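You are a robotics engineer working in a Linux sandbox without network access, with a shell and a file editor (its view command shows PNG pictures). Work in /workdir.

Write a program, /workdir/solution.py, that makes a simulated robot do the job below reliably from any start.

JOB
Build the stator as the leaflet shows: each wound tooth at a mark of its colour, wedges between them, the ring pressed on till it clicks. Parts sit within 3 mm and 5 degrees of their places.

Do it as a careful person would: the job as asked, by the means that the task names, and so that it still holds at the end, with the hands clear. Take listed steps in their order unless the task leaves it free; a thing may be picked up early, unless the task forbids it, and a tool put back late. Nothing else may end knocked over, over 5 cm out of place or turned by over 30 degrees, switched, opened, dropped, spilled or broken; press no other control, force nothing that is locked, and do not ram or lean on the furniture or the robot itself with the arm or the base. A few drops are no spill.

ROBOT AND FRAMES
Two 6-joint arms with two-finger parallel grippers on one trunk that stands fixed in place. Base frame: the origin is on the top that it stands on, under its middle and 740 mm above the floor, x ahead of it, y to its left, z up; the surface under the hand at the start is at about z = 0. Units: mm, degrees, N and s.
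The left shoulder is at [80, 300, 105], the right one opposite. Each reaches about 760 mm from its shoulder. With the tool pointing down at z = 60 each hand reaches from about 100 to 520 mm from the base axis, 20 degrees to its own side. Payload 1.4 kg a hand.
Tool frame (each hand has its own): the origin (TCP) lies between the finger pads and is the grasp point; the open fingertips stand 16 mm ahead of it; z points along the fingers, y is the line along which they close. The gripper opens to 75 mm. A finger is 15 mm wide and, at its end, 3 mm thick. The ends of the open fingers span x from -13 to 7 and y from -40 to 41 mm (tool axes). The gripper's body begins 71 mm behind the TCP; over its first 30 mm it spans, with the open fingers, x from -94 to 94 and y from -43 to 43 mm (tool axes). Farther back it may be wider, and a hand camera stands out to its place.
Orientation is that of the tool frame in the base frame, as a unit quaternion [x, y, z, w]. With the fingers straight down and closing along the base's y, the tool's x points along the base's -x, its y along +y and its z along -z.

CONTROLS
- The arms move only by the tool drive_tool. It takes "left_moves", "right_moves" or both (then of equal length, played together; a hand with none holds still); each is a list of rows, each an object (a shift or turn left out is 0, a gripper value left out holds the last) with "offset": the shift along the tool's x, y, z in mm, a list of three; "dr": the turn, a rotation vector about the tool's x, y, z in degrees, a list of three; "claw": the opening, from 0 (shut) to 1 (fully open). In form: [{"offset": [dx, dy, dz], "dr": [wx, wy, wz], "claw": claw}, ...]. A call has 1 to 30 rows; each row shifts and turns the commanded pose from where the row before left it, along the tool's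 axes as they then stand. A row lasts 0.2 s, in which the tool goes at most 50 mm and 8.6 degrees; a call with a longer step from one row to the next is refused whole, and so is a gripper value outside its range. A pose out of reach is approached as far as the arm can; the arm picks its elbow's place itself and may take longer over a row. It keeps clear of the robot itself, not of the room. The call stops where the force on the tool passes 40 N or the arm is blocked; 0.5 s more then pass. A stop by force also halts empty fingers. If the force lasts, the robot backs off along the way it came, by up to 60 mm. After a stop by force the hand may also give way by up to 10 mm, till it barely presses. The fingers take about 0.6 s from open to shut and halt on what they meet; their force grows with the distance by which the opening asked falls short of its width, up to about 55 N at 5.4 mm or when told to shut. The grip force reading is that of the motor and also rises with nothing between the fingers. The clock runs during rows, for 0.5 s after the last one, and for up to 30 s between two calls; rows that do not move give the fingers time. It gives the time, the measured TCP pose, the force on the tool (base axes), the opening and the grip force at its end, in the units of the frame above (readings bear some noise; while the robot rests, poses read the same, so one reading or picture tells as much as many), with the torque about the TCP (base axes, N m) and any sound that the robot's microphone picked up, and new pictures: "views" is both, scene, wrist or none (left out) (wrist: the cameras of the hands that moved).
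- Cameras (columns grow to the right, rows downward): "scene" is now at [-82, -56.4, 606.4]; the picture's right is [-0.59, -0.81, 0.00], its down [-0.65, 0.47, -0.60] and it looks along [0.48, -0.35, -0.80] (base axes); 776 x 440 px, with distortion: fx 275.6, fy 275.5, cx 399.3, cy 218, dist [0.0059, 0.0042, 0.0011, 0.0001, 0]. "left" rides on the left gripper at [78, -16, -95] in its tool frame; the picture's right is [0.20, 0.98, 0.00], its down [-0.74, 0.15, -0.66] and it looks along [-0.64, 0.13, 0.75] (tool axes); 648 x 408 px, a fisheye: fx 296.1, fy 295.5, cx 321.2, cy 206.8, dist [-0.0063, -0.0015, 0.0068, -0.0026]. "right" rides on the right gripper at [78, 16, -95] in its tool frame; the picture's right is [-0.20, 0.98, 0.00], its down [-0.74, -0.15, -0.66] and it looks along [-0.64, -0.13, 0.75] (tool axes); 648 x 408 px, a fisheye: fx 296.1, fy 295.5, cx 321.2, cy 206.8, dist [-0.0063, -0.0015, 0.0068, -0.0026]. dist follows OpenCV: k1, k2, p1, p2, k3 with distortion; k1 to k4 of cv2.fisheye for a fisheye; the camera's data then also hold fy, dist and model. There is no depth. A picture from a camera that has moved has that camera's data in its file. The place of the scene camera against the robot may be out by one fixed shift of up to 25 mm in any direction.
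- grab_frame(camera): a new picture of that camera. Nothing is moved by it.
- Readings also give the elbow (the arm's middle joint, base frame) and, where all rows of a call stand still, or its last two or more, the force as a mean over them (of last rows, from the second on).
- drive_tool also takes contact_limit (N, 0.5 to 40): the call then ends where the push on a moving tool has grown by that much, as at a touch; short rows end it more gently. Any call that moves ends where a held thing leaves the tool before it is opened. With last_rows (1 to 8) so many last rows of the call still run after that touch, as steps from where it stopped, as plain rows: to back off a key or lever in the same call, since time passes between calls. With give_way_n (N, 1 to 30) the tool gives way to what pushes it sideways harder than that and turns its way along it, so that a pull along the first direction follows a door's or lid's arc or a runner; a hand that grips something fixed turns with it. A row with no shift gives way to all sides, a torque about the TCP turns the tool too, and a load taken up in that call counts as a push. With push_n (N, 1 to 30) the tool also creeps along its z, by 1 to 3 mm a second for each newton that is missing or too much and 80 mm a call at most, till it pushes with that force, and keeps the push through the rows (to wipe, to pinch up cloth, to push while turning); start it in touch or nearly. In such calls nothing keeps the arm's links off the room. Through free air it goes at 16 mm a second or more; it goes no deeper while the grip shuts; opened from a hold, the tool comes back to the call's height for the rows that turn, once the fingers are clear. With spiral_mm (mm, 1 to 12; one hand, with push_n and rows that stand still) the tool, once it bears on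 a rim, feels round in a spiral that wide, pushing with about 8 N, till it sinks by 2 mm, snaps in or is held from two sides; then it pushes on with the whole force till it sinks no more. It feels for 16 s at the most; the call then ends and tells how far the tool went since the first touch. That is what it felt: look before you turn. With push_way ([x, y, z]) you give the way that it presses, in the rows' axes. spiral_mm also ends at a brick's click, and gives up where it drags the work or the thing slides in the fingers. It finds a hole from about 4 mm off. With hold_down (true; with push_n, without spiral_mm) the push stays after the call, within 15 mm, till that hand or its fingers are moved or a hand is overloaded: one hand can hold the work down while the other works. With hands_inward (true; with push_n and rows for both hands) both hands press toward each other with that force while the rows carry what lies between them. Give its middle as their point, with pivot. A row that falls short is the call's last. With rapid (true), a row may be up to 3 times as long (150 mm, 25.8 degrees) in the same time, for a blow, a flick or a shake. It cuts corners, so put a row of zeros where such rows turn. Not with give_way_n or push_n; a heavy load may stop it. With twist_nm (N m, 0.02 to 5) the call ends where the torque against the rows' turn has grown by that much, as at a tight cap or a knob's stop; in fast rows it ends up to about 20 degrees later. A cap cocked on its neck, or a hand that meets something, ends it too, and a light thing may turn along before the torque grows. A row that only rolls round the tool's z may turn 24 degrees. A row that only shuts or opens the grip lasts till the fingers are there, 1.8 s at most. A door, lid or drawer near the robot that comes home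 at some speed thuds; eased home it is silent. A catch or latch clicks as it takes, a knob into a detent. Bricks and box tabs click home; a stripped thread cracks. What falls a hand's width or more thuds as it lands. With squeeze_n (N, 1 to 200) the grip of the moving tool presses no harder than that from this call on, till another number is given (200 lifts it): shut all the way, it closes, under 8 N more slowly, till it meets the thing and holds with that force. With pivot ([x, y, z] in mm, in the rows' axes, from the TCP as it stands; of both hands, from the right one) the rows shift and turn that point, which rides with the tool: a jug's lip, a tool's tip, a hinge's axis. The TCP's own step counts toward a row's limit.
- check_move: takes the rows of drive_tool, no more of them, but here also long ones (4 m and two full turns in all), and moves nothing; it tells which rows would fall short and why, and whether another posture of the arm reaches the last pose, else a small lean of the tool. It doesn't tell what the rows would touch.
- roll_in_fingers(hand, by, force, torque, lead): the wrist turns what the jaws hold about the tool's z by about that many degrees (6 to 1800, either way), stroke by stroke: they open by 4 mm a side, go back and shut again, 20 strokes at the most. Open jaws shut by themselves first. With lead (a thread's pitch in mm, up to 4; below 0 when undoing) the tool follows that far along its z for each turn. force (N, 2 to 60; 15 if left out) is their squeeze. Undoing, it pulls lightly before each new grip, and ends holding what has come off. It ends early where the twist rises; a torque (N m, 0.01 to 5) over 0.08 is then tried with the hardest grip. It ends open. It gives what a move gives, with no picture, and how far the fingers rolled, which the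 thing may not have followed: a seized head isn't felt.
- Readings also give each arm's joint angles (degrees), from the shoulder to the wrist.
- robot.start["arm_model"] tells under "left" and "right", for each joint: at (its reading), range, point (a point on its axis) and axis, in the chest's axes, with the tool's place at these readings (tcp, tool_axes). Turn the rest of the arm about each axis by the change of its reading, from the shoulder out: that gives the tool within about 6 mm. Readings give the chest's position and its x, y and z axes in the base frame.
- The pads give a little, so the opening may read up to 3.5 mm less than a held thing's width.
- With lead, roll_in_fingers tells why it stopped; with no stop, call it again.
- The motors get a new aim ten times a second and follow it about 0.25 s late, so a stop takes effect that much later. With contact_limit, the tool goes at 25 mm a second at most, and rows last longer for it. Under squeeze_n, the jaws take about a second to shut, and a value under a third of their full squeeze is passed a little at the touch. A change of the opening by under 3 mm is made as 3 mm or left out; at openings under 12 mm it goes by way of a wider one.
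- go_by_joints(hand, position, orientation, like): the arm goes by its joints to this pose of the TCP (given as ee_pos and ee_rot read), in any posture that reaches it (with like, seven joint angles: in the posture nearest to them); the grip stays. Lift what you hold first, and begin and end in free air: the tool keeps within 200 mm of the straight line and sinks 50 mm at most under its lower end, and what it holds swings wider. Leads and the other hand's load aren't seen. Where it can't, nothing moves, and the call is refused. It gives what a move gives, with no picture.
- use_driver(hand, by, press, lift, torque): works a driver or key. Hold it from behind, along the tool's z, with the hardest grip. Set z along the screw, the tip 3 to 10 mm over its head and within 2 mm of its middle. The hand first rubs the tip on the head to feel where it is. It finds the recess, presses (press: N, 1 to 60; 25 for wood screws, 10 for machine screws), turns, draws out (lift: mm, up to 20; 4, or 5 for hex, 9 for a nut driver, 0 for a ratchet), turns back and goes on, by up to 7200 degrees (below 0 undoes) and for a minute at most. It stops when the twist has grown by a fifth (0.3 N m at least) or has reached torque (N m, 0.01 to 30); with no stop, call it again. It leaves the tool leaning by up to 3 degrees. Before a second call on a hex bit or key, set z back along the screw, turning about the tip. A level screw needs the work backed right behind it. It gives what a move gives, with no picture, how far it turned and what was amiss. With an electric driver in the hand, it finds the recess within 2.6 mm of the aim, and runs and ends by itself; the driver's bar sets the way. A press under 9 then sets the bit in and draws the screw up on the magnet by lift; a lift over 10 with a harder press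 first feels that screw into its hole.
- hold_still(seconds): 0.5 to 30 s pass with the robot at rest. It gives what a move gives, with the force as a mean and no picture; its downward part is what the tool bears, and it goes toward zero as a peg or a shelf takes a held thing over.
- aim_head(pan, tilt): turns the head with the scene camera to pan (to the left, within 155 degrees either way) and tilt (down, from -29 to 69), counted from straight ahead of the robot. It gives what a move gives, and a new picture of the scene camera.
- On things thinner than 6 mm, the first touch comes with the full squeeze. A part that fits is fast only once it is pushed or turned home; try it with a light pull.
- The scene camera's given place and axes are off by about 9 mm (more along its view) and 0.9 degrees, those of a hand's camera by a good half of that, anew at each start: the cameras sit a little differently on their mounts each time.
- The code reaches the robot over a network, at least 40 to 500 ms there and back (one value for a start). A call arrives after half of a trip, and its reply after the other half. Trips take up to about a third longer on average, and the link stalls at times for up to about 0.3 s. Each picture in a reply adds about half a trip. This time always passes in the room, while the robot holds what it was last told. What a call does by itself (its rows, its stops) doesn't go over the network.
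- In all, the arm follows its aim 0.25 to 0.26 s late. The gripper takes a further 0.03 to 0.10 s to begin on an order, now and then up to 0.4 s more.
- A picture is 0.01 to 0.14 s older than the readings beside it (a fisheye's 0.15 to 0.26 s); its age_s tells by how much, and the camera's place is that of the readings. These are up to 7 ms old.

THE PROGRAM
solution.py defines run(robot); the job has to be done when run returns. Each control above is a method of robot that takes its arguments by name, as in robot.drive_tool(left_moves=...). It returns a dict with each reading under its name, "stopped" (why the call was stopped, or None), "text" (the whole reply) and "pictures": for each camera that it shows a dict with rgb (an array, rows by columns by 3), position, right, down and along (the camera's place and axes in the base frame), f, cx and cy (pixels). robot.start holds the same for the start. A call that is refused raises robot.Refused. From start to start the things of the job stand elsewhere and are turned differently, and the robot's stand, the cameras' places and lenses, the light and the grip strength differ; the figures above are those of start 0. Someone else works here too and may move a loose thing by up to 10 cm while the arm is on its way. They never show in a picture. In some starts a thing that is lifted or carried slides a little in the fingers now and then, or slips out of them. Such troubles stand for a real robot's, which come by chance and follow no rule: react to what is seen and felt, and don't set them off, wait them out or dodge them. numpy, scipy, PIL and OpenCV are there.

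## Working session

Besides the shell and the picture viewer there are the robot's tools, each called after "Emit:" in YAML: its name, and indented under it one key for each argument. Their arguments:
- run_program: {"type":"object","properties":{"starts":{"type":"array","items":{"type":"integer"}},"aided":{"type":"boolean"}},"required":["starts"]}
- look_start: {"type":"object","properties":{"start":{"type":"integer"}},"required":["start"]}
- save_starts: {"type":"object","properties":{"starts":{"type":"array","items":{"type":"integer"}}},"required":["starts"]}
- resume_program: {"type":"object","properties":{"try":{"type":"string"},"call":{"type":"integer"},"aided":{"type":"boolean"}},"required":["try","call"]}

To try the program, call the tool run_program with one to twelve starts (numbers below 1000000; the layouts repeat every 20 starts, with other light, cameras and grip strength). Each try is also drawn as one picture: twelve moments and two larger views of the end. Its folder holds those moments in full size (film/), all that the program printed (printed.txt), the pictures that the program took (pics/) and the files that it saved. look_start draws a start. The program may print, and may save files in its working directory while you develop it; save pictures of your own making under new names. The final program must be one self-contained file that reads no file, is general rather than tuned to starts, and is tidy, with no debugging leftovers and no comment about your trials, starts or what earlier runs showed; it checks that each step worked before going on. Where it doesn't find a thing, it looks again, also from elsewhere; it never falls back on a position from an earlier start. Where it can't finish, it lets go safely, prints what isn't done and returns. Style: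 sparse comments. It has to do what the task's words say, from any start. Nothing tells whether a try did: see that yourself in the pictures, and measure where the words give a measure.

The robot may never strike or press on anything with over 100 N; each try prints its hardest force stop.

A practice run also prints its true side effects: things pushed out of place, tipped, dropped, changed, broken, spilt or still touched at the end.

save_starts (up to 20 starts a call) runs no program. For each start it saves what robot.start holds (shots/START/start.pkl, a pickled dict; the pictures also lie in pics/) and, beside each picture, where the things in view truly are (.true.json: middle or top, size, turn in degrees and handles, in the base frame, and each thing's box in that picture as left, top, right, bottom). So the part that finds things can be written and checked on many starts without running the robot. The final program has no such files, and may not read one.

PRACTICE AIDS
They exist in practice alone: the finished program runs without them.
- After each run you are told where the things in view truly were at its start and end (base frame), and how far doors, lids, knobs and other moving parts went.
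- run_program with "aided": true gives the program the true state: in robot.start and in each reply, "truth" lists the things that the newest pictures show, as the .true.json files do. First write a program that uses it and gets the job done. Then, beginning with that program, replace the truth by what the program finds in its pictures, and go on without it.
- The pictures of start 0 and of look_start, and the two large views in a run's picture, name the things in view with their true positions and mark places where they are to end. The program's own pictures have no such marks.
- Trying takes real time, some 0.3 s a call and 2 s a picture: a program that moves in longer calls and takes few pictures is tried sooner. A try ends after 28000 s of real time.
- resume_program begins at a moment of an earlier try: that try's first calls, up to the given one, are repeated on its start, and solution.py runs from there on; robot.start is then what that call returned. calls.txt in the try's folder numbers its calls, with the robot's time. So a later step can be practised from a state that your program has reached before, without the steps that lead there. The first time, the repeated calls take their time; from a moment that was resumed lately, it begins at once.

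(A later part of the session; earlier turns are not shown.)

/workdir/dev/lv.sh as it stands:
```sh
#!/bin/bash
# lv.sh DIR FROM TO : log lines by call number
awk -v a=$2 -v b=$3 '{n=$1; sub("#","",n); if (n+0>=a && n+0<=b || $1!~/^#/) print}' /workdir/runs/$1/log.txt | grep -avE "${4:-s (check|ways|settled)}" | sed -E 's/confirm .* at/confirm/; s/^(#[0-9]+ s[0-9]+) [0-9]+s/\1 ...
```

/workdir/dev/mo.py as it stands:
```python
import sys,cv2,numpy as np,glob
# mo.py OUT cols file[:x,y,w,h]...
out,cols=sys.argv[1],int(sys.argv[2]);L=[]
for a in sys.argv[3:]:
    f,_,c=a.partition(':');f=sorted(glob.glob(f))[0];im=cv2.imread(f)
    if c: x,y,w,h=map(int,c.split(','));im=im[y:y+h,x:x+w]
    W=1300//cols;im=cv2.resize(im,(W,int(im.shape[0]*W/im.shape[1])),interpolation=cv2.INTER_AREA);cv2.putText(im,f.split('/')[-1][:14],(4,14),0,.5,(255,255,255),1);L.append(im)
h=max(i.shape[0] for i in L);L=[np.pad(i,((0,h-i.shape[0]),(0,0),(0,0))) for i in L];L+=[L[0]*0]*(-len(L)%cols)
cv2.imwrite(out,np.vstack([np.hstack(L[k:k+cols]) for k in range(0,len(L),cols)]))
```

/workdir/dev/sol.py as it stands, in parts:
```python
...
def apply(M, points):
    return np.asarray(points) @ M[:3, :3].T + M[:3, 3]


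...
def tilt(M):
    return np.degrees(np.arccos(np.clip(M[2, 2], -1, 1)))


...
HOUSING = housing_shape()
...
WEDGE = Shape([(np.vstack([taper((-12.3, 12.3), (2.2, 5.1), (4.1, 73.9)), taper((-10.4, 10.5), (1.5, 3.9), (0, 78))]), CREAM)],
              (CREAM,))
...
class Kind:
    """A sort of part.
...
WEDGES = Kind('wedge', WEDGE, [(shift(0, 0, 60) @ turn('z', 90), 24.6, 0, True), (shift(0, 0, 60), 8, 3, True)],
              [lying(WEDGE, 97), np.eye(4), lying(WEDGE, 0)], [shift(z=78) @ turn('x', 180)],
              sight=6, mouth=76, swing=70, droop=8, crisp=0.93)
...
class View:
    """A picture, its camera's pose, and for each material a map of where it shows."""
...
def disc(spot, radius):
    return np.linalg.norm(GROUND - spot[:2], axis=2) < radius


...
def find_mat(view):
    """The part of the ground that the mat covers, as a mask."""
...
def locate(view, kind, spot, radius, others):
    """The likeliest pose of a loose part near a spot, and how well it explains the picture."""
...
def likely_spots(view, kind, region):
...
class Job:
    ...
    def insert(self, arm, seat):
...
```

```bash
cd /workdir && cat dev/dbg.py | head -220; cat dev/x_drop2.py; cat dev/build.py; cat dev/res.py
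```

```text
import pickle as _pk, time as _tm, traceback as _tb
np.set_printoptions(precision=1,suppress=True,linewidth=200)
_LOG=[None]
def log(o):
    if _LOG[0] is None: _LOG[0]=open('log.txt','w')
    _LOG[0].write(o+'\n');_LOG[0].flush()
class Tap:
    def __init__(s,robot):
        s._r=robot;s.start=robot.start;s.n=0;s.truth=robot.start.get('truth');s.Refused=robot.Refused;s.t=0
    def __getattr__(s,name):
        f=getattr(s._r,name)
        def g(**k):
            s.n+=1;r=f(**k);s.t=r.get('time_s',s.t)
            if r.get('pictures') and 'truth' in r: s.truth=r['truth']
            extra=[l for l in r['text'].split('\n') if not l.startswith(('left_','right_','time_s','chest','head pan','left joints','right joints','truth','stops so far')) and l.strip()]
            if extra and name in('drive_tool','hold_still'): log('   #%d %s'%(s.n,' | '.join(extra)[:300]))
            return r
        return g
_K=[0]
def keep(name,view,**data):
    lens={k:v for k,v in view.lens.items()};lens['rgb']=cv2.imencode('.png',lens['rgb'])[1]
    _pk.dump(dict(lens=lens,camera=view.camera,truth=ROB[0].truth,**data),open('v%03d_%s.pkl'%(_K[0],name),'wb'))
def paint(view,bodies,others=(),sc=2):
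    im=cv2.resize((255*(view.rgb/255.)**.75).astype(np.uint8),None,fx=sc,fy=sc,interpolation=cv2.INTER_CUBIC)
    for k,(sh,M) in enumerate(bodies):
        P,uv,n,w=view.edges(sh,M,list(others)+[b for j,b in enumerate(bodies) if j!=k],2)
        if not len(P): continue
        u=view.pixels(apply(M,P));e=((u-uv)*n).sum(1)
        for a,ww,ee in zip(u,w,e): cv2.circle(im,tuple(np.round((a+.5)*sc-.5).astype(int)),1,(0,255,255) if ww>.3 and abs(ee)<1 else (255,0,255),-1)
    return im
def snap(name,view,bodies,others=()):
    _K[0]+=1;cv2.imwrite('s%03d_%s.jpg'%(_K[0],name),paint(view,bodies,others)[:,:,::-1],[1,85])
def near(robot,M,word=''):
    L=[t for t in robot.truth or [] if word in t['name']]
    if not L: return None
    t=min(L,key=lambda t:np.linalg.norm(np.array(t['centre'][:2])-M[:2,3]));return t
def truer(rb,t):
    te=np.array([x['centre'][:2] for x in rb.truth if 'tooth' in x['name'] and abs(x['centre'][2]-42)<2])
    return np.linalg.norm(te.mean(0)-t['centre'][:2])-57.4 if len(te)==9 and 'wedge' in t['name'] else np.nan
ROB=[None];T0=_tm.time()
def f1(v): return '['+' '.join('%.1f'%x for x in np.ravel(v))+']'
def judge(job):
    T=ROB[0].truth or []
    te=[t for t in T if 'tooth' in t['name'] and np.linalg.norm(np.array(t['centre'][:2])-job.housing[:2,3])<80]
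    if len(te)<9: return 'teeth in %d'%len(te)
    P=np.array([t['centre'] for t in te]);c=P[:,:2].mean(0);an=np.arctan2(*(P[:,:2]-c).T[::-1]);y0=np.degrees(np.angle(np.exp(9j*an).mean()))/9
    o=''
    for word,off,r0,z0 in(('tooth',0,58.8,42),('wedge',20,57.4,47)):
        E=[]
        for t in T:
            if word not in t['name']: continue
            d=np.array(t['centre'][:2])-c;a=bearing(d);n=round((a-y0-off)/40)*40+y0+off
            e=apply(turn('z',-n),[*d,t['centre'][2]])-[r0,0,z0];E.append([*e,(t['yaw']-n+180)%360-180,t['tilt'] if np.isscalar(t['tilt']) else 0])
        E=np.array(E);o+=' %s min %s max %s'%(word,f1(E.min(0)),f1(E.max(0)))
    return o
def note(tag,*a):
    rb=ROB[0];o=''
    if rb is None: return
    if tag=='inspect':
        view,part,worth,M=a;o='%.2f'%worth
        if M is not None:
            o+=' %s yaw %.0f tilt %.0f up %s moved %.0f'%(f1(Part(part.kind,M).middle),bearing(M[:,0]),tilt(M),f1(M[2,:2]),np.linalg.norm(Part(part.kind,M).middle-part.middle));t=near(rb,M,part.kind.name.split()[0])
            if t and 30<tilt(M)<150: o+=' TRUE %s %s'%(f1(t['centre']),t['tilt'])
            snap(tag,view,[(part.kind.shape,M)])
        else: snap(tag,view,[])
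        if worth<.3 or 30<tilt(part.pose)<150: keep(tag,view,pose=part.pose,kind=part.kind.name,tool=view.camera)
    elif tag=='cap':
        view,part,M,ev,job=a;t=near(rb,M,part.kind.name.split()[0]);face=M[:3,2]@unit(view.camera[:3,3]-apply(M,(0,0,34)))
        o='%.0f trust %.0f facing %.2f tilt %.0f -> %.0f TRUE %s'%(ev,part.trust,face,tilt(M),tilt(M) if ev>=0 else 180-tilt(M),t and t['tilt'])
        if tilt(M)>30 or ev<80: snap(tag,view,[(part.kind.shape,M@part.kind.twins[int(ev<0)])]);keep(tag,view,pose=M,kind=part.kind.name)
    elif tag=='closer':
        view,part,fit,share=a;o='%.2f %.2f %s'%(share,fit.score,f1(np.r_[fit.pose[:3,3]-part.pose[:3,3],twist(fit.pose,part.pose)]));snap(tag,view,[(part.kind.shape,fit.pose)]);keep(tag,view,pose=part.pose,kind=part.kind.name,housing=part.pose)
    elif tag=='rack':
        view,part,fit,fits,shape,job=a;o='%.2f %s both %s votes %.2f'%(fit.score,f1(to_vector(job.rack)[[0,1,5]]),' '.join('%.2f/%d'%(f.score,f.count) for f in fits),job.votes);snap(tag,view,[(shape,job.rack)])
    elif tag=='plan':
        part,pick,goal,job=a;o='%s %s %s w%.0f cost %.1f roll %.0f tilt %.0f -> %s'%(part.kind.name,f1(part.middle[:2]),pick.arm.hand,pick.width,pick.cost,pick.arm.solve(pick.tool)[5],tilt(pick.tool@DOWN),'seat %.0f'%bearing(goal.pose[:,0]) if isinstance(goal,Seat) else 'table')
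    elif tag=='grip':
        arm,pick=a;o='w %.1f off %s'%(arm.width,f1(to_vector(inv(pick.tool)@arm.pose)[:3]))
    elif tag=='held':
        view,arm,held,job=a;d=to_vector(inv(arm.pose@arm.hold)@held.pose);job._h='%.2f dhold %s'%(held.score,f1(d))
        if held.score<.5 or np.abs(d).max()>6:
            snap(tag,view,[(arm.held.kind.shape,held.pose)]);keep(tag,view,held=held.pose,housing=job.housing,tool=arm.pose,hold=arm.hold,width=arm.width,kind=arm.held.kind.name,filled=[[s.filled for s in st] for st in job.steps]);o=job._h
        else: return
    elif tag=='sight':
        view,arm,housing,job=a;o='%s H %.2f dH %s'%(job._h,housing.score,f1(to_vector(inv(job.housing)@housing.pose)[:3]));snap(tag,view,[(arm.held.kind.shape,arm.pose@arm.hold),(HOUSING,housing.pose)],job.stator(housing.pose))
    elif tag=='down':
        E,=a;arm,seat=E.arm,E.seat;e=inv(E.housing@seat.pose)@arm.pose@arm.hold;d=seat.kind.mouth-apply(seat.pose@e,seat.kind.nose)[2]
        o='depth %.1f of %.1f nose %s rot %s F %s'%(d,seat.kind.mouth-E.deepest(),f1((apply(e,seat.kind.nose)-seat.kind.nose)[:2]),f1(to_vector(e)[3:]),f1(arm.reply[arm.hand+'_ft_force']))
        if getattr(E,'_o',0)==o: return
        E._o=o
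    elif tag=='confirm':
        view,H,fits,b,seat,job=a;o='%.2f %s at %s'%(H.score,' '.join('%.0f'%(100*f.score) for f in fits),f1(to_vector(inv(H.pose@seat.pose)@b.pose)));snap(tag,view,[(seat.kind.shape,b.pose),(HOUSING,H.pose)],job.stator(H.pose,seat));keep(tag,view,housing=H.pose,seat=seat.pose,filled=[[s.filled for s in st] for st in job.steps])
        save(job)
        t=near(rb,job.housing@seat.pose,seat.kind.name.split()[0])
        if t and np.linalg.norm(np.array(t['centre'][:2])-(job.housing@seat.pose)[:2,3])<22: o+=' TRUE r %.1f'%truer(rb,t)+' z %s dyaw %.0f tilt %s'%(t['centre'][2],(t['yaw']-bearing((job.housing@seat.pose)[:,0])+180)%360-180,t['tilt'])
    elif tag=='ring':
        view,H,ring,seat,job=a;o='%.2f %.2f at %s dH %s'%(H.score,ring.score,f1(to_vector(inv(H.pose@seat.pose)@ring.pose)),f1(to_vector(inv(job.housing)@H.pose)[:3]));snap(tag,view,[(RING,ring.pose),(HOUSING,H.pose)],job.stator(H.pose,seat));keep(tag,view,housing=H.pose,ring=ring.pose)
    elif tag in('survey','search'):
        job,view=a;o=' '.join('%s%s%s'%(p.kind.name[:3],f1(p.middle[:2]),'' if tilt(p.pose)<30 else 'L') for p in job.loose if p.pocket is None)+' rack %s'%(job.rack is not None and f1(job.rack[:2,3]))+(' state '+f1(job.frame.state) if tag=='survey' else '')
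        snap(tag,view,job.bodies());keep(tag,view,housing=job.housing,filled=[[s.filled for s in st] for st in job.steps],pockets=job.pockets);save(job)
    elif tag=='trouble':
        t,job=a;o=str(t)+' @'+' '.join(f1(x.pose[:3,3]) for x in job.arms if not x.parked)
        for x in job.arms:
            if not x.parked: v=x.look();snap(tag,v,[]);keep(tag,v,housing=job.housing,tool=x.pose,width=x.width,filled=[[s.filled for s in st] for st in job.steps])
    elif tag=='stiff':
        arms,r=a
        for x in arms:
            J=np.array([to_vector(shift(*-x.pose[:3,3])@x.pose_at(x.q+d/100)@inv(x.pose)@shift(*x.pose[:3,3])) for d in np.eye(6)])*100
            tau=-(np.degrees(J[:,:3])@np.array(r[x.hand+'_ft_force'])/1000+J[:,3:]@np.array(r[x.hand+'_ft_torque']))
            o+='\n      lag %s tau %s'%(f1(x.lag),np.array2string(tau,precision=2))
    elif tag=='end':
        job,=a
        if job.frame: rb.grab_frame(camera='scene');o='filled %s clicked %s t %.0f '%([sum(s.filled for s in st) for st in job.steps],job.clicked,rb.t)+judge(job)
    else: o=' '.join(f1(x) if isinstance(x,(np.ndarray,list)) and len(x) and not isinstance(x[0],str) else '%.2f'%x if isinstance(x,float) else str(x) for x in a)
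    log('#%d s%d %.0fs %s %s'%(rb.n,_K[0],_tm.time()-T0,tag,o))
def save(job):
    K=TEETH+[WEDGES,RINGS]
    _pk.dump(dict(state=job.frame.state,cov=job.frame.covariance,rack=job.rack,free=np.packbits(job.free),mat=np.packbits(job.mat),heading=job.heading,leaflet=job.leaflet,votes=job.votes,pockets=job.pockets,
      loose=[(K.index(p.kind),p.pose,p.pocket) for p in job.loose],filled=[[s.filled for s in st] for st in job.steps],
      arms=[(a.mount,a.aloft,a.parked,a.lag) for a in job.arms]),open('state_%d.pkl'%ROB[0].n,'wb'))
def restore(robot,path):
    K=TEETH+[WEDGES,RINGS];d=_pk.load(open(path,'rb'))
    st=dict(robot.start);pics={}
    for h in('left','right'): pics[h]=robot.grab_frame(camera=h)['pictures'][h]
    st['pictures']=pics;robot.start=st
    job=Job(robot);job.frame=Frame(job.arms,np.eye(4));job.frame.state,job.frame.covariance=d['state'],d['cov']
    for k,(a,v) in enumerate(zip(job.arms,d['arms'])): a.mount,a.aloft,a.parked,a.lag=v;a.aloft=a.aloft is True or a.parked;a.offsets=d['state'][6*k:6*k+6]
    job.votes=d.get('votes',0);job.rack,job.pockets=d['rack'],d['pockets'];job.prepared=True;job.leaflet=job.arms[0].leaflet=job.arms[1].leaflet=d.get('leaflet')
    job.free=d['free'] if d['free'].ndim==2 else np.unpackbits(d['free'])[:GROUND[...,0].size].reshape(GROUND.shape[:2])>0
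    job.mat=np.unpackbits(d['mat'])[:GROUND[...,0].size].reshape(GROUND.shape[:2])>0 if 'mat' in d else job.free;job.heading=d.get('heading',None if job.rack is None else job.rack[:3,0])
    job.loose=[Part(K[k],M,p) for k,M,p in d['loose']]
    for st,f in zip(job.steps,d['filled']):
        for s,x in zip(st,f): s.filled=x
    return job
_run=run
def run(robot):
    ROB[0]=Tap(robot)
    try: _run(ROB[0])
    except Exception: log(_tb.format_exc());print('crash')
_take=Job.take
def take(self,part,seat,seats):
    arm,goal=_take(self,part,seat,seats)
    n=sum(s.filled for st in self.steps for s in st)
    if isinstance(goal,Seat) and n not in DROPPED:
        DROPPED.add(n);arm.held=None;arm.grip(60);log('DROP %d at %s'%(n,f1(arm.pose[:3,3])));raise Trouble('dropped')
    return arm,goal
Job.take=take;DROPPED=set()
def build(self):
    self.persist(self.prepare, lambda: self.prepared, True)
    for step in self.steps[:3]:
        self.persist(self.advance, lambda: len(step) - len(empty(step)), len(step))
Job.build=build
import sys,glob
parts=[open(f).read() for f in sorted(glob.glob('/workdir/src/[a-z]_*.py'))]
src=''.join(parts)
open('/workdir/dev/sol.py','w').write(src)
for e in sys.argv[1:]: src+='\n\n'+open(f'/workdir/dev/{e}.py').read()
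open('/workdir/solution.py','w').write(src)
compile(src,'solution.py','exec')
def run(robot):
    ROB[0]=Tap(robot);job=restore(ROB[0],open('/workdir/dev/RES').read().strip())
    job.prepare=lambda:None
    global Job
    Job=lambda robot:job
    try: _run(ROB[0])
    except Exception: log(_tb.format_exc());print('crash')
```

```bash
cd /workdir && export OMP_NUM_THREADS=1; R=runs/056_start272; python dev/mo.py a.png 3 $R/s076_*.jpg $R/s092_*.jpg $R/s093_*.jpg $R/s095_*.jpg $R/s101_*.jpg $R/s102_*.jpg; bash dev/lv.sh 056_start272 486 535 "check" 200 | grep -v "plan\|survey"
```

```text
#486 s91 inspect 0.83 [313.1 48.7 1.8] yaw -176 tilt 90 up [0.1 -1.0] moved 3 TRUE [306.0 48.0 4.0] 90
#488 s92 closer 0.71 0.88 [-0.4 0.9 0.1 0.4]
#489 s92 settled 1 [-1.1 -1.0 -0.7] [-0.6 -1.2 0.3]
#491 s92 settled 1 [-0.7 -1.2 -1.1] [0.5 -0.5 0.4]
#492 s92 grip w 23.2 off [1.1 1.2 1.1]
#495 s92 stand [189.0 -121.0] 0.00 56.00
#505 s93 inspect 0.71 [227.0 -135.3 10.4] yaw 67 tilt 91 up [0.1 -1.0] moved 50 TRUE [181.0 -118.0 39.0] 0
#508 s94 inspect 0.67 [233.4 -134.0 5.7] yaw 73 tilt 90 up [0.1 -1.0] moved 8 TRUE [181.0 -118.0 39.0] 0
#511 s95 closer 0.80 0.32 [7.9 0.5 9.2 4.5]
#511 s95 settled 0 [1.0 0.8 2.6] [-0.4 2.1 -0.2]
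#514 s95 settled 2 [-1.4 -2.5 6.1] [-5.0 1.4 10.1]
#515 s96 trouble a finger has landed on the wedge @[204.0 -128.5 27.5]
#519 s97 trouble the wedge is out of reach @
#523 s99 inspect 0.87 [220.7 -142.4 0.8] yaw 54 tilt 90 up [0.1 -1.0] moved 7 TRUE [217.0 -140.0 4.0] 90
#526 s100 inspect 0.87 [221.5 -143.3 1.9] yaw 54 tilt 91 up [0.1 -1.0] moved 2 TRUE [217.0 -140.0 4.0] 90
#529 s101 closer 0.77 1.00 [0.6 1.0 -1.4 1.0]
#530 s101 settled 1 [-0.3 0.8 1.0] [-0.1 -0.6 -0.8]
#531 s101 settled 0 [0.3 -0.2 -0.9] [1.4 -1.3 4.1]
#532 s101 grip w 0.0 off [4.8 3.0 -1.7]
#534 s102 trouble the wedge was not gripped @[241.9 -154.7 25.3]
```

View /workdir/a.png

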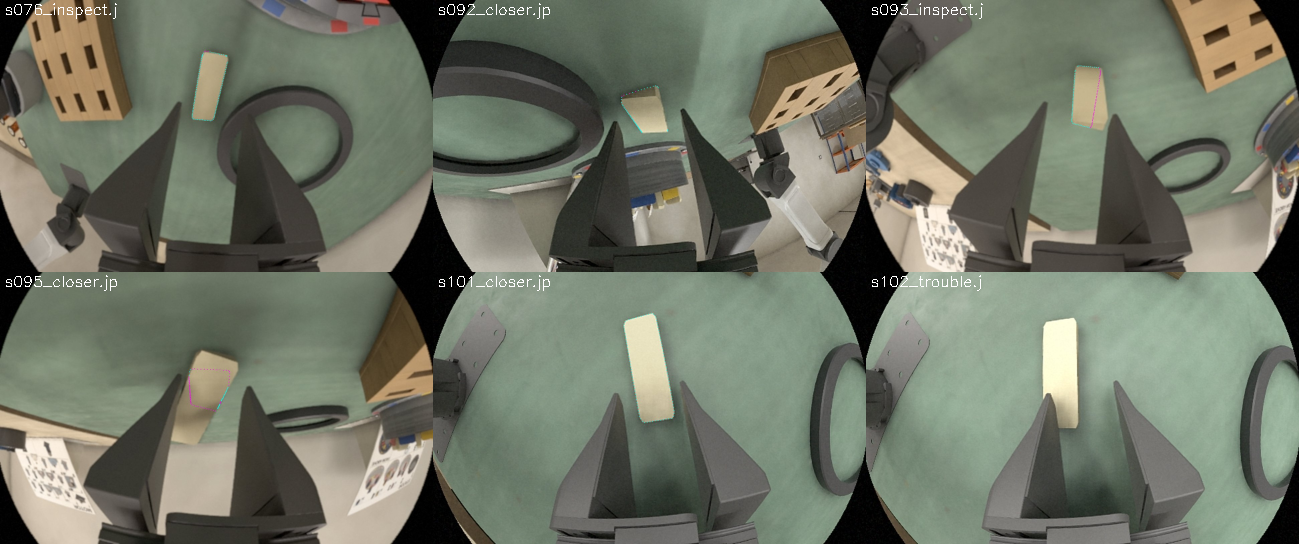

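```bash
cd /workdir && for f in runs/0[45]*_start*/log.txt; do awk -v f=$(dirname $f | sed 's/runs\///') '/ plan /{p=$0} /the held thing left/{h=$0} /has slipped out/{match(p,/plan [a-z ]*\[[^]]*\]/); a=substr(p,RSTART+5,RLENGTH-5); match($0,/@\[[^]]*\]/); b=substr($0,RSTART,RLENGTH); match(h,/row [0-9]+/); print f, $1, a, b, substr(h,RSTART,RLENGTH)}' $f; done | cut -c1-120; ls -d runs/0[45]*_start* | wc -l
```

```text
041_start82 #194 blue tooth [457.7 462.3] @[453.5 464.7 135.0] row 5
041_start93 #32 red tooth [271.4 245.8] @[269.3 244.8 139.0] row 5
041_start93 #111 red tooth [298.1 310.8] @[155.4 114.8 66.5] row 1
041_start93 #635 ring [439.6 -208.2] @[520.9 -208.7 121.8] row 6
043_start104 #242 yellow tooth [157.8 321.9] @[219.5 341.8 149.0] row 9
043_start105 #205 blue tooth [184.4 137.4] @[266.2 53.9 160.0] row 4
043_start118 #204 blue tooth [335.5 20.9] @[334.1 15.9 156.4] row 1
044_start124 #398 yellow tooth [233.3 406.7] @[171.6 126.8 146.9] row 18
044_start129 #75 red tooth [275.9 335.1] @[272.0 332.2 146.5] row 5
044_start129 #265 red tooth [137.2 334.9] @[248.2 389.1 150.6] row 11
044_start129 #386 red tooth [174.3 296.9] @[249.2 299.1 103.1] row 7
044_start129 #412 red tooth [216.7 295.6] @[219.8 238.4 149.1] row 6
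044_start129 #506 red tooth [274.9 379.7] @[266.5 369.4 122.5] row 5
049_start141 #193 yellow tooth [329.6 302.2] @[330.0 301.5 148.0] row 6
049_start141 #288 yellow tooth [459.6 -289.8] @[361.3 -100.1 155.0] row 16
049_start150 #190 blue tooth [460.6 360.8] @[457.4 363.5 132.5] row 5
049_start151 #67 red tooth [322.6 169.3] @[321.1 170.2 142.2] row 5
049_start151 #347 blue tooth [402.2 156.4] @[401.9 163.0 134.0] row 6
049_start151 #381 blue tooth [402.5 162.7] @[174.6 117.3 95.0] row 9
049_start151 #753 ring [471.8 -190.4] @[425.7 -123.7 112.4] row 5
050_start161 #666 ring [566.9 -180.4] @[490.9 -203.0 112.4] row 5
050_start162 #57 red tooth [421.6 378.2] @[417.8 379.5 148.2] row 5
050_start162 #180 yellow tooth [261.4 578.7] @[260.7 575.1 148.1] row 5
050_start162 #264 blue tooth [358.0 648.8] @[364.0 361.8 158.3] row 9
050_start170 #179 blue tooth [462.1 360.5] @[457.9 361.3 149.3] row 5
051_start189 #228 yellow tooth [303.4 529.8] @[303.3 527.5 143.2] row 5
051_start190 #91 red tooth [158.4 311.2] @[271.4 327.6 148.1] row 10
051_start190 #203 yellow tooth [151.1 446.7] @[171.4 479.5 147.6] row 6
051_start190 #302 blue tooth [460.8 360.7] @[455.8 364.2 144.7] row 5
051_start192 #118 yellow tooth [218.8 570.8] @[219.4 567.2 145.7] row 5
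051_start192 #163 yellow tooth [289.0 600.9] @[334.2 437.3 136.2] row 5
051_start194 #221 blue tooth [268.2 -56.6] @[270.0 -59.1 145.3] row 5
051_start203 #927 blue tooth [412.8 10.4] @[406.6 3.2 129.4] row 5
053_start213 #80 red tooth [429.0 183.5] @[429.1 187.9 135.5] row 5
053_start213 #222 blue tooth [434.0 408.6] @[428.5 402.8 142.3] row 5
054_start228 #144 yellow tooth [148.6 389.1] @[198.0 431.0 110.2] row 6
054_start229 #1695 red tooth [274.5 312.7] @[269.3 313.5 148.6] row 5
054_start232 #65 red tooth [211.8 478.2] @[212.6 473.4 131.8] row 5
054_start232 #100 red tooth [418.8 360.5] @[413.2 363.9 142.6] row 6
054_start232 #306 blue tooth [278.6 439.8] @[271.6 450.6 107.8] row 5
055_start240 #373 yellow tooth [259.0 36.8] @[297.5 -176.9 161.2] row 13
055_start240 #410 yellow tooth [190.2 101.4] @[192.3 114.1 108.0] row 6
055_start240 #509 yellow tooth [347.6 125.6] @[257.6 43.4 119.2] row 11
055_start242 #484 yellow tooth [191.6 -114.8] @[189.6 -111.3 144.2] row 5
055_start242 #814 blue tooth [178.4 396.9] @[220.6 441.1 127.6] row 5
055_start249 #213 red tooth [132.5 334.4] @[240.5 385.9 153.0] row 13
055_start249 #675 yellow tooth [141.0 447.1] @[139.7 448.8 139.0] row 5
055_start249 #1010 blue tooth [426.6 499.1] @[426.9 494.9 124.7] row 5
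056_start229 #570 wedge [186.4 -34.8] @[185.2 -32.1 145.6] row 4
056_start232 #90 red tooth [417.1 356.3] @[201.6 -115.6 118.4] row 5
056_start232 #207 yellow tooth [335.8 531.8] @[336.1 526.1 142.2] row 5
056_start270 #132 yellow tooth [314.5 517.0] @[312.1 512.5 147.1] row 5
056_start271 #448 blue tooth [394.3 440.9] @[393.0 434.3 149.1] row 5
056_start272 #391 wedge [126.3 -10.6] @[334.2 140.4 176.6] row 8
056_start273 #554 ring [441.1 -215.8] @[521.1 -215.2 79.4] row 4
118
```

```bash
cd /workdir && ls dev/*.py | tr '\n' ' '; cat > dev/t_w.py <<'E'
import sys,pickle,glob
sys.path.insert(0,'/workdir/dev')
from sol import *
def note(*a): pass
def load(f):
    d=pickle.load(open(f,'rb'));L=dict(d['lens']);L['rgb']=cv2.imdecode(L['rgb'],1);return d,View(L,d['camera'])
R='/workdir/runs/056_start272/'
for f in ['v065_survey','v082_survey','v097_survey']:
    d,v=load(R+f+'.pkl');mat=find_mat(v)
    for s in list(likely_spots(v,WEDGES,mat&~disc(d['housing'][:2,3],95)))[:12]:
        w,M=locate(v,WEDGES,s,30,[(HOUSING,d['housing'])]);print(f,s,'%.2f'%w,M is not None and (apply(M,WEDGE.middle).round(),round(tilt(M))))
d,v=load(R+'v094_inspect.pkl')
for rest in WEDGES.rests:
    K=Kind('w',WEDGE,[],[rest]);w,M=locate(v,K,np.array([200,-125]),45,[]);print('%.2f'%w,M is not None and (apply(M,WEDGE.middle).round(),round(tilt(M))))
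E
OMP_NUM_THREADS=1 python dev/t_w.py; python dev/mo.py a.png 1 runs/056_start272/s082_survey.jpg
```

```text
dev/ba.py dev/base.py dev/build.py dev/dbg.py dev/dry.py dev/e.py dev/ed.py dev/fake.py dev/fitfinger.py dev/ins.py dev/kin0.py dev/lm.py dev/m.py dev/mm.py dev/mo.py dev/models0.py dev/mont.py dev/mount.py dev/plot.py dev/r1.py dev/res.py dev/ringdet.py dev/sol.py dev/t.py dev/t1.py dev/t2.py dev/t3.py dev/t4.py dev/t5.py dev/t6.py dev/t7.py dev/t8.py dev/t_leaf.py dev/t_scene.py dev/t_self.py dev/t_self2.py dev/u.py dev/vis.py dev/w1.py dev/wr.py dev/wr2.py dev/x_cap.py dev/x_drop.py dev/x_drop2.py dev/x_few.py dev/x_fric.py dev/x_ins.py dev/x_near.py dev/x_pitch.py dev/x_press.py dev/x_ring.py dev/x_self.py dev/x_servo.py dev/x_shove.py dev/x_t.py v065_survey [312.  41.] 0.77 (array([315.,  47.,   2.]), 90)
v065_survey [231.  14.] 0.54 (array([210.,   7.,   4.]), 90)
v065_survey [195. -16.] 0.53 (array([210.,   7.,   4.]), 90)
v065_survey [402. 350.] -1.00 False
v065_survey [309.  86.] 0.77 (array([315.,  48.,   3.]), 90)
v065_survey [291. 176.] 0.07 (array([317., 214.,  38.]), 0)
v065_survey [447. 350.] -1.00 False
v065_survey [189. 137.] 0.30 (array([150., 131.,  12.]), 90)
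v065_survey [210.  89.] 0.09 (array([208.,  59.,  12.]), 90)
v065_survey [150. -31.] 0.58 (array([169.,  -0.,  39.]), 0)
v065_survey [141. 128.] 0.29 (array([148., 131.,  12.]), 90)
v065_survey [ 87. 110.] 0.25 (array([117., 121.,  12.]), 90)
v082_survey [312.  47.] 0.78 (array([315.,  47.,   3.]), 90)
v082_survey [402. 350.] -1.00 False
v082_survey [447. 350.] -1.00 False
v082_survey [291. 176.] 0.08 (array([317., 214.,  38.]), 0)
v082_survey [234.   5.] 0.08 (array([218.,  29.,  12.]), 90)
v082_survey [189. 137.] 0.24 (array([150., 132.,  12.]), 90)
v082_survey [192. -19.] 0.17 (array([159., -25.,  12.]), 90)
v082_survey [213.  80.] 0.05 (array([193., 105.,  12.]), 90)
v082_survey [138. -34.] 0.18 (array([156., -26.,  12.]), 90)
v082_survey [ 84. 107.] 0.29 (array([114., 119.,  12.]), 90)
v082_survey [132. 125.] 0.29 (array([148., 131.,  12.]), 90)
v082_survey [315.   2.] 0.41 (array([315.,  32.,   3.]), 90)
v097_survey [ 237. -148.] 0.68 (array([ 225., -138.,    4.]), 89)
v097_survey [ 201. -121.] 0.68 (array([ 225., -138.,    3.]), 89)
v097_survey [402. 350.] -1.00 False
v097_survey [447. 350.] -1.00 False
v097_survey [291. 176.] 0.07 (array([317., 214.,  38.]), 0)
v097_survey [234.   2.] 0.09 (array([218.,  29.,  12.]), 90)
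v097_survey [189. 137.] 0.26 (array([150., 132.,  12.]), 90)
v097_survey [216.  71.] 0.05 (array([210.,  54.,  12.]), 90)
v097_survey [162. -28.] 0.17 (array([159., -25.,  12.]), 90)
v097_survey [ 87. 110.] 0.25 (array([117., 121.,  12.]), 90)
v097_survey [132. 125.] 0.29 (array([148., 131.,  12.]), 90)
v097_survey [117. -28.] 0.17 (array([154., -27.,  12.]), 90)
0.62 (array([ 264., -144.,    2.]), 91)
0.87 (array([ 194., -120.,   47.]), 2)
0.52 (array([ 262., -139.,    9.]), 90)
```

View /workdir/a.png

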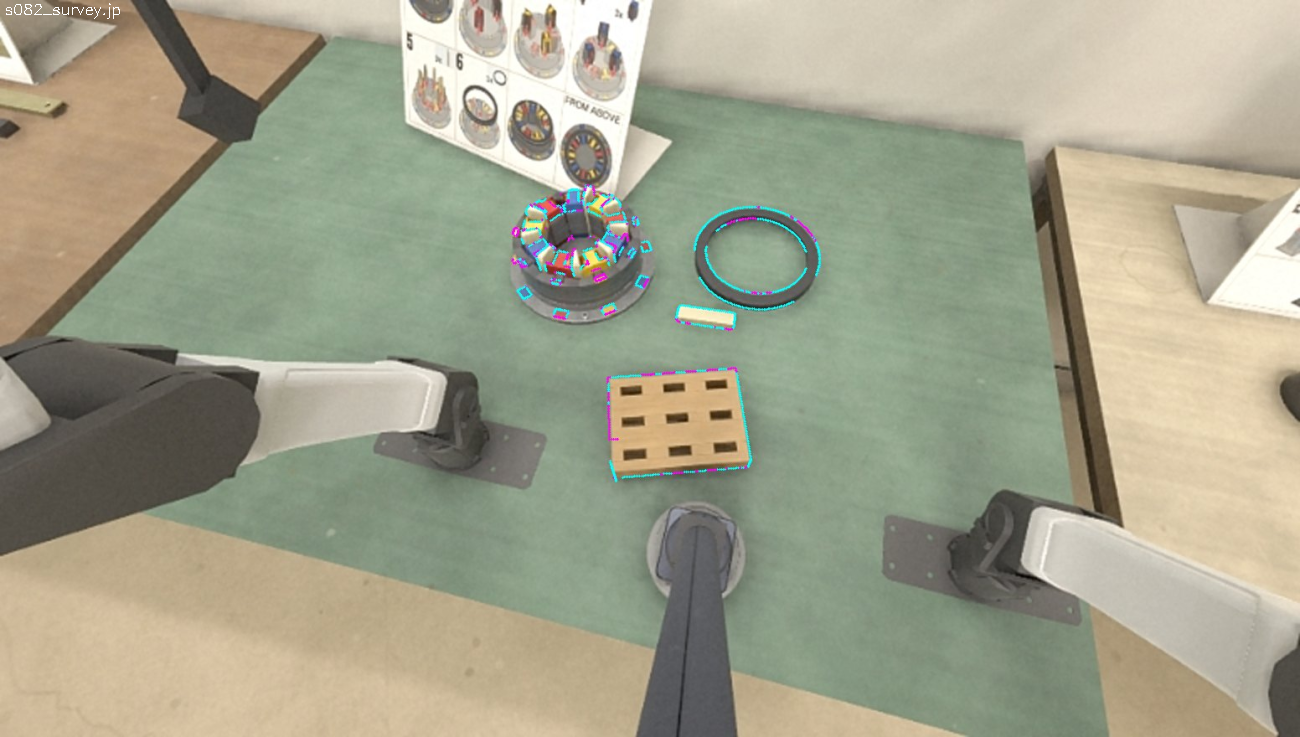

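```bash
cd /workdir && bash dev/lv.sh 056_start229 560 600 "settled|down|check" 200 | head -24; bash dev/lv.sh 056_start229 600 1000 "settled|down|check|regrip|sight|confirm|grip" 200 | tail -22;  ls runs/056_start229 | grep -i "trouble\|survey" | grep jpg | tr '\n' ' '
```

```text
#560 s42 confirm [-0.4 0.7 -0.9 -0.0 0.2 -1.9] TRUE r nan z 42.0 dyaw -4 tilt 0
#561 s42 plan wedge [184.9 -29.8] left w25 cost 0.0 roll 40 tilt 1 -> seat 100
#563 s43 rack 0.96 [202.4 -99.1 -113.7] both 0.87/571 0.64/418 votes 0.23
#564 s43 plan wedge [186.4 -34.8] left w25 cost 0.0 roll 42 tilt 1 -> seat 100
#568 s43 grip w 23.5 off [-0.2 -1.7 0.9]
   #569 stopped in row 4 (left hand): the held thing left the tool; the commanded pose is now the measured one
#570 s44 trouble the wedge has slipped out @[185.2 -32.1 145.6]
#572 s45 survey wed[189.4 -28.0] rin[435.7 -145.9] wed[168.0 -136.0] rack [196.5 -93.2]
#572 s45 plan wedge [255.1 -63.2] left w25 cost 0.0 roll 34 tilt 0 -> seat 100
#574 s46 rack 0.97 [199.5 -100.0 -114.0] both 0.94/441 0.65/290 votes 0.51
#574 s46 plan wedge [257.3 -68.4] left w25 cost 0.0 roll 35 tilt 1 -> seat 100
#579 s46 grip w 23.8 off [1.6 0.7 0.1]
#583 s47 sight 0.98 dhold [0.8 1.3 1.1 -0.0 -0.3 0.4] H 0.95 dH [0.4 0.1 -0.0]
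#585 s48 sight 0.96 dhold [0.0 -0.3 0.8 0.4 0.2 0.3] H 0.96 dH [-0.9 0.4 0.4]
#596 s49 confirm [2.8 -0.0 0.0 0.0 0.0 0.7] TRUE r 3.0 z 47.0 dyaw -1 tilt 0
#797 s77 plan wedge [180.5 -147.1] left w25 cost 4.6 roll 47 tilt 6 -> seat -60
#799 s78 rack 0.97 [200.3 -100.0 -113.7] both 0.95/244 0.88/227 votes 2.02
#800 s78 plan wedge [179.7 -147.1] left w25 cost 5.1 roll 47 tilt 6 -> seat -60
#840 s82 plan wedge [189.4 -28.0] left w25 cost 0.0 roll -104 tilt 1 -> seat 60
#842 s83 inspect 0.70 [181.0 -31.8 46.8] yaw -114 tilt 1 up [0.0 0.0] moved 12
#843 s83 plan wedge [181.0 -31.8] left w25 cost 3.1 roll 39 tilt 10 -> seat 60
#845 s84 inspect 0.79 [189.8 -31.7 39.4] yaw -113 tilt 0 up [0.0 0.0] moved 11
#846 s84 plan wedge [189.8 -31.7] left w25 cost 3.1 roll 39 tilt 10 -> seat 60
#883 s96 plan ring [435.7 -145.9] right w16 cost 0.0 roll 101 tilt 0 -> seat 0
#886 s97 inspect 0.46 [435.1 -144.1 7.5] yaw 0 tilt 0 up [0.0 0.0] moved 2
#886 s97 plan ring [435.1 -144.1] right w16 cost 0.0 roll 100 tilt 0 -> seat 0
#888 s98 closer 0.44 0.62 [-0.8 0.1 -3.1 0.6]
#894 s98 table -3.14 [-0.4 0.2 5.4]
#915 s102 ring 0.98 0.92 at [-0.0 -0.1 -1.8 -0.4 0.2 0.0] dH [-0.1 0.1 -1.2]
#918 s102 stance left 9.98 [-4.7 11.6 100.2 63.9 -9.9 33.0] [72.1 38.8 22.8]
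#920 s103 ring 0.91 0.68 at [0.8 -0.3 0.4 0.3 -0.0 0.0] dH [-1.6 -2.9 -1.3]
#926 s103 stance right 7.02 [47.3 46.3 46.8 78.8 -0.6 -47.4] [-70.6 -38.0 18.8]
#927 s103 press 1 [3.5 -0.1 3.8 -0.2 0.5 4.9] [1.3 0.7 2.0 0.7 0.7 6.2] None
#928 s103 press 4 [3.6 1.9 3.2 1.9 0.7 8.9] [-0.5 1.3 1.5 -2.2 -3.3 5.3] None
   #929 heard: snap
#929 s103 press 8 [3.5 0.6 1.6 1.9 2.0 12.0] [1.8 -0.3 -0.1 2.3 2.5 11.5] snap
#935 s103 end filled [3, 3, 3, 9, 1] clicked True t 907  tooth min [-0.7 -0.6 0.0 -1.1 0.0] max [0.3 0.9 0.0 0.9 0.0] wedge min [-0.8 -0.9 0.0 -1.1 0.0] max [0.5 0.9 0.0 -0.1 0.0]
s001_survey.jpg s044_trouble.jpg s045_survey.jpg 
```

```bash
cd /workdir && for s in 232 266; do echo == $s; grep -a "confirm\|regrip\| end " runs/056_start$s/log.txt | sed -E 's/^(#[0-9]+) s[0-9]+ [0-9]+s/\1/; s/ z 47.0 dyaw.*//' | awk '/TRUE r/ || /regrip/ || /end/ || n>0 {n++; print}' | grep -av "z 42\|regrip" | cut -c1-150 | tail -32; done
```

```text
== 232
#439 confirm 0.92 100 100 at [-1.3 -1.0 -0.0 0.1 -0.0 0.7] TRUE r -2.0
#463 confirm 0.90 94 94 at [0.7 -0.4 -0.0 0.0 0.0 -0.5] TRUE r 1.0
#486 confirm 0.97 98 98 at [1.7 -0.2 -0.0 0.0 0.0 -0.4] TRUE r 0.9
#495 confirm 0.95 90 90 at [0.9 -0.1 -0.0 0.0 0.0 -0.1] TRUE r 0.9
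#517 confirm 0.92 100 100 at [0.6 -0.5 -0.0 0.0 -0.0 1.4]
#539 confirm 0.87 97 97 at [1.0 0.1 0.0 0.0 -0.0 -0.1] TRUE r 1.3
#565 confirm 0.83 96 96 at [0.4 0.7 0.0 -0.0 0.0 -1.5] TRUE r 0.7
#595 confirm 0.80 100 100 at [-0.6 -0.2 0.0 0.0 0.0 1.9] TRUE r -0.5
#619 confirm 0.91 98 98 at [-1.7 -0.5 -0.0 0.0 -0.0 0.9]
#632 confirm 0.91 100 100 at [0.2 -0.8 -0.0 0.0 0.0 0.4]
#660 confirm 0.93 88 88 at [1.8 0.4 -0.0 -0.0 0.0 -0.6] TRUE r 1.3
#676 confirm 0.92 100 100 at [-0.5 0.7 -0.0 -0.0 -0.0 -0.2] TRUE r -0.8
#678 confirm 0.91 99 99 at [-1.3 -0.4 0.0 0.0 -0.0 -0.2] TRUE r -1.9
#680 confirm 0.96 100 100 at [0.7 -0.3 0.0 0.0 0.0 1.4] TRUE r 1.1
#682 confirm 0.92 88 88 at [1.0 0.1 0.0 0.0 0.0 -0.2] TRUE r 0.9
#684 confirm 0.92 100 100 at [0.6 -0.5 -0.0 0.0 0.0 1.0]
#686 confirm 0.83 96 96 at [0.9 0.0 -0.0 0.0 0.0 -0.2] TRUE r 1.1
#688 confirm 0.92 97 97 at [0.4 0.8 -0.0 -0.0 -0.0 -0.9] TRUE r 0.7
#690 confirm 0.88 89 89 at [-0.4 -0.2 0.0 0.0 -0.0 0.5] TRUE r 0.4
#692 confirm 0.93 100 100 at [0.3 -0.8 -0.0 0.0 0.0 0.7]
#694 confirm 0.91 100 100 at [-0.5 0.9 -0.0 -0.0 -0.0 -0.3] TRUE r -0.8
#743 end filled [3, 3, 3, 9, 1] clicked True t 1364  tooth min [-0.6 -0.7 0.0 0.1 0.0] max [0.2 0.7 0.0 1.1 0.0] wedge min [-2.0 -0.6 0.0 -0.9 0.0] ma
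== 266
#311 confirm 0.87 95 95 at [-0.4 -0.5 0.0 0.0 -0.0 0.7] TRUE r 0.0
#334 confirm 0.85 100 100 at [0.3 -0.4 0.0 0.0 0.0 -0.8] TRUE r 0.6
#361 confirm 0.94 78 78 at [-1.5 -0.3 0.0 -0.0 -0.0 0.4] TRUE r -1.8
#363 confirm 0.94 97 97 at [-1.9 -0.7 0.0 0.0 0.0 3.1] TRUE r -1.8
#375 confirm 0.91 96 96 at [-1.9 -0.7 0.0 0.0 -0.0 3.0] TRUE r -1.8
#390 confirm 0.92 98 98 at [-2.4 -0.6 0.0 0.0 -0.0 2.4] TRUE r -2.7
#405 confirm 0.92 96 96 at [-0.1 0.0 -0.0 -0.0 0.0 1.2] TRUE r 0.1
#433 confirm 0.92 92 92 at [-1.8 0.1 -0.0 -0.0 -0.0 1.4] TRUE r -1.3
#447 confirm 0.90 86 86 at [-2.3 0.1 0.0 -0.0 -0.0 0.3] TRUE r -2.3
#457 confirm 0.89 88 88 at [-1.9 -0.3 0.0 0.0 -0.0 0.7] TRUE r -1.5
#469 confirm 0.80 98 98 at [0.1 0.4 0.0 -0.0 -0.0 0.5] TRUE r 0.7
#497 confirm 0.96 74 74 at [-4.3 -0.6 0.0 0.0 -0.0 1.0] TRUE r -2.9
#499 confirm 0.91 89 89 at [-4.1 -1.0 0.0 0.1 -0.0 1.7] TRUE r -2.9
#515 confirm 0.81 91 91 at [1.2 -0.6 0.0 0.0 0.0 2.4] TRUE r 1.2
#551 confirm 0.75 100 100 at [-0.3 -0.7 -0.0 0.0 -0.0 0.6]
#579 confirm 0.89 65 65 at [-1.9 0.2 0.0 -0.0 -0.0 -0.1] TRUE r -1.3
#581 confirm 0.87 95 95 at [-1.6 0.2 0.0 -0.0 -0.0 0.7] TRUE r -1.3
#596 confirm 0.88 97 97 at [-0.4 -0.2 0.0 0.0 0.0 0.3] TRUE r 0.1
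#627 confirm 0.90 100 100 at [0.2 0.1 0.0 -0.0 -0.0 0.3]
#662 confirm 0.96 100 100 at [-0.8 -0.6 0.0 0.0 -0.0 0.6] TRUE r -0.4
#664 confirm 0.92 100 100 at [-0.7 -0.7 0.0 0.0 -0.0 0.7] TRUE r -0.4
#667 confirm 0.93 96 96 at [-0.5 -0.2 0.0 0.0 0.0 0.5] TRUE r -0.3
#669 confirm 0.83 100 100 at [0.3 -0.6 -0.0 0.0 0.0 -0.2] TRUE r 0.2
#671 confirm 0.96 88 88 at [-0.2 0.0 -0.0 0.0 0.0 1.0] TRUE r 0.1
#673 confirm 0.88 100 100 at [0.4 -0.6 -0.0 0.0 -0.0 0.8] TRUE r 0.4
#675 confirm 0.88 84 84 at [1.3 -0.1 -0.0 0.0 0.0 0.5] TRUE r 1.3
#677 confirm 0.89 98 98 at [-0.3 -0.3 0.0 0.0 0.0 0.0]
#679 confirm 0.95 95 95 at [-0.5 -0.4 -0.0 0.0 -0.0 0.6] TRUE r 0.1
#681 confirm 0.82 100 100 at [0.2 0.0 -0.0 -0.0 0.0 0.1]
#731 end filled [3, 3, 3, 9, 1] clicked True t 895  tooth min [-0.8 -0.6 0.0 0.3 0.0] max [0.5 0.5 0.0 2.3 0.0] wedge min [-0.4 -0.5 0.0 0.3 0.0] max 
```

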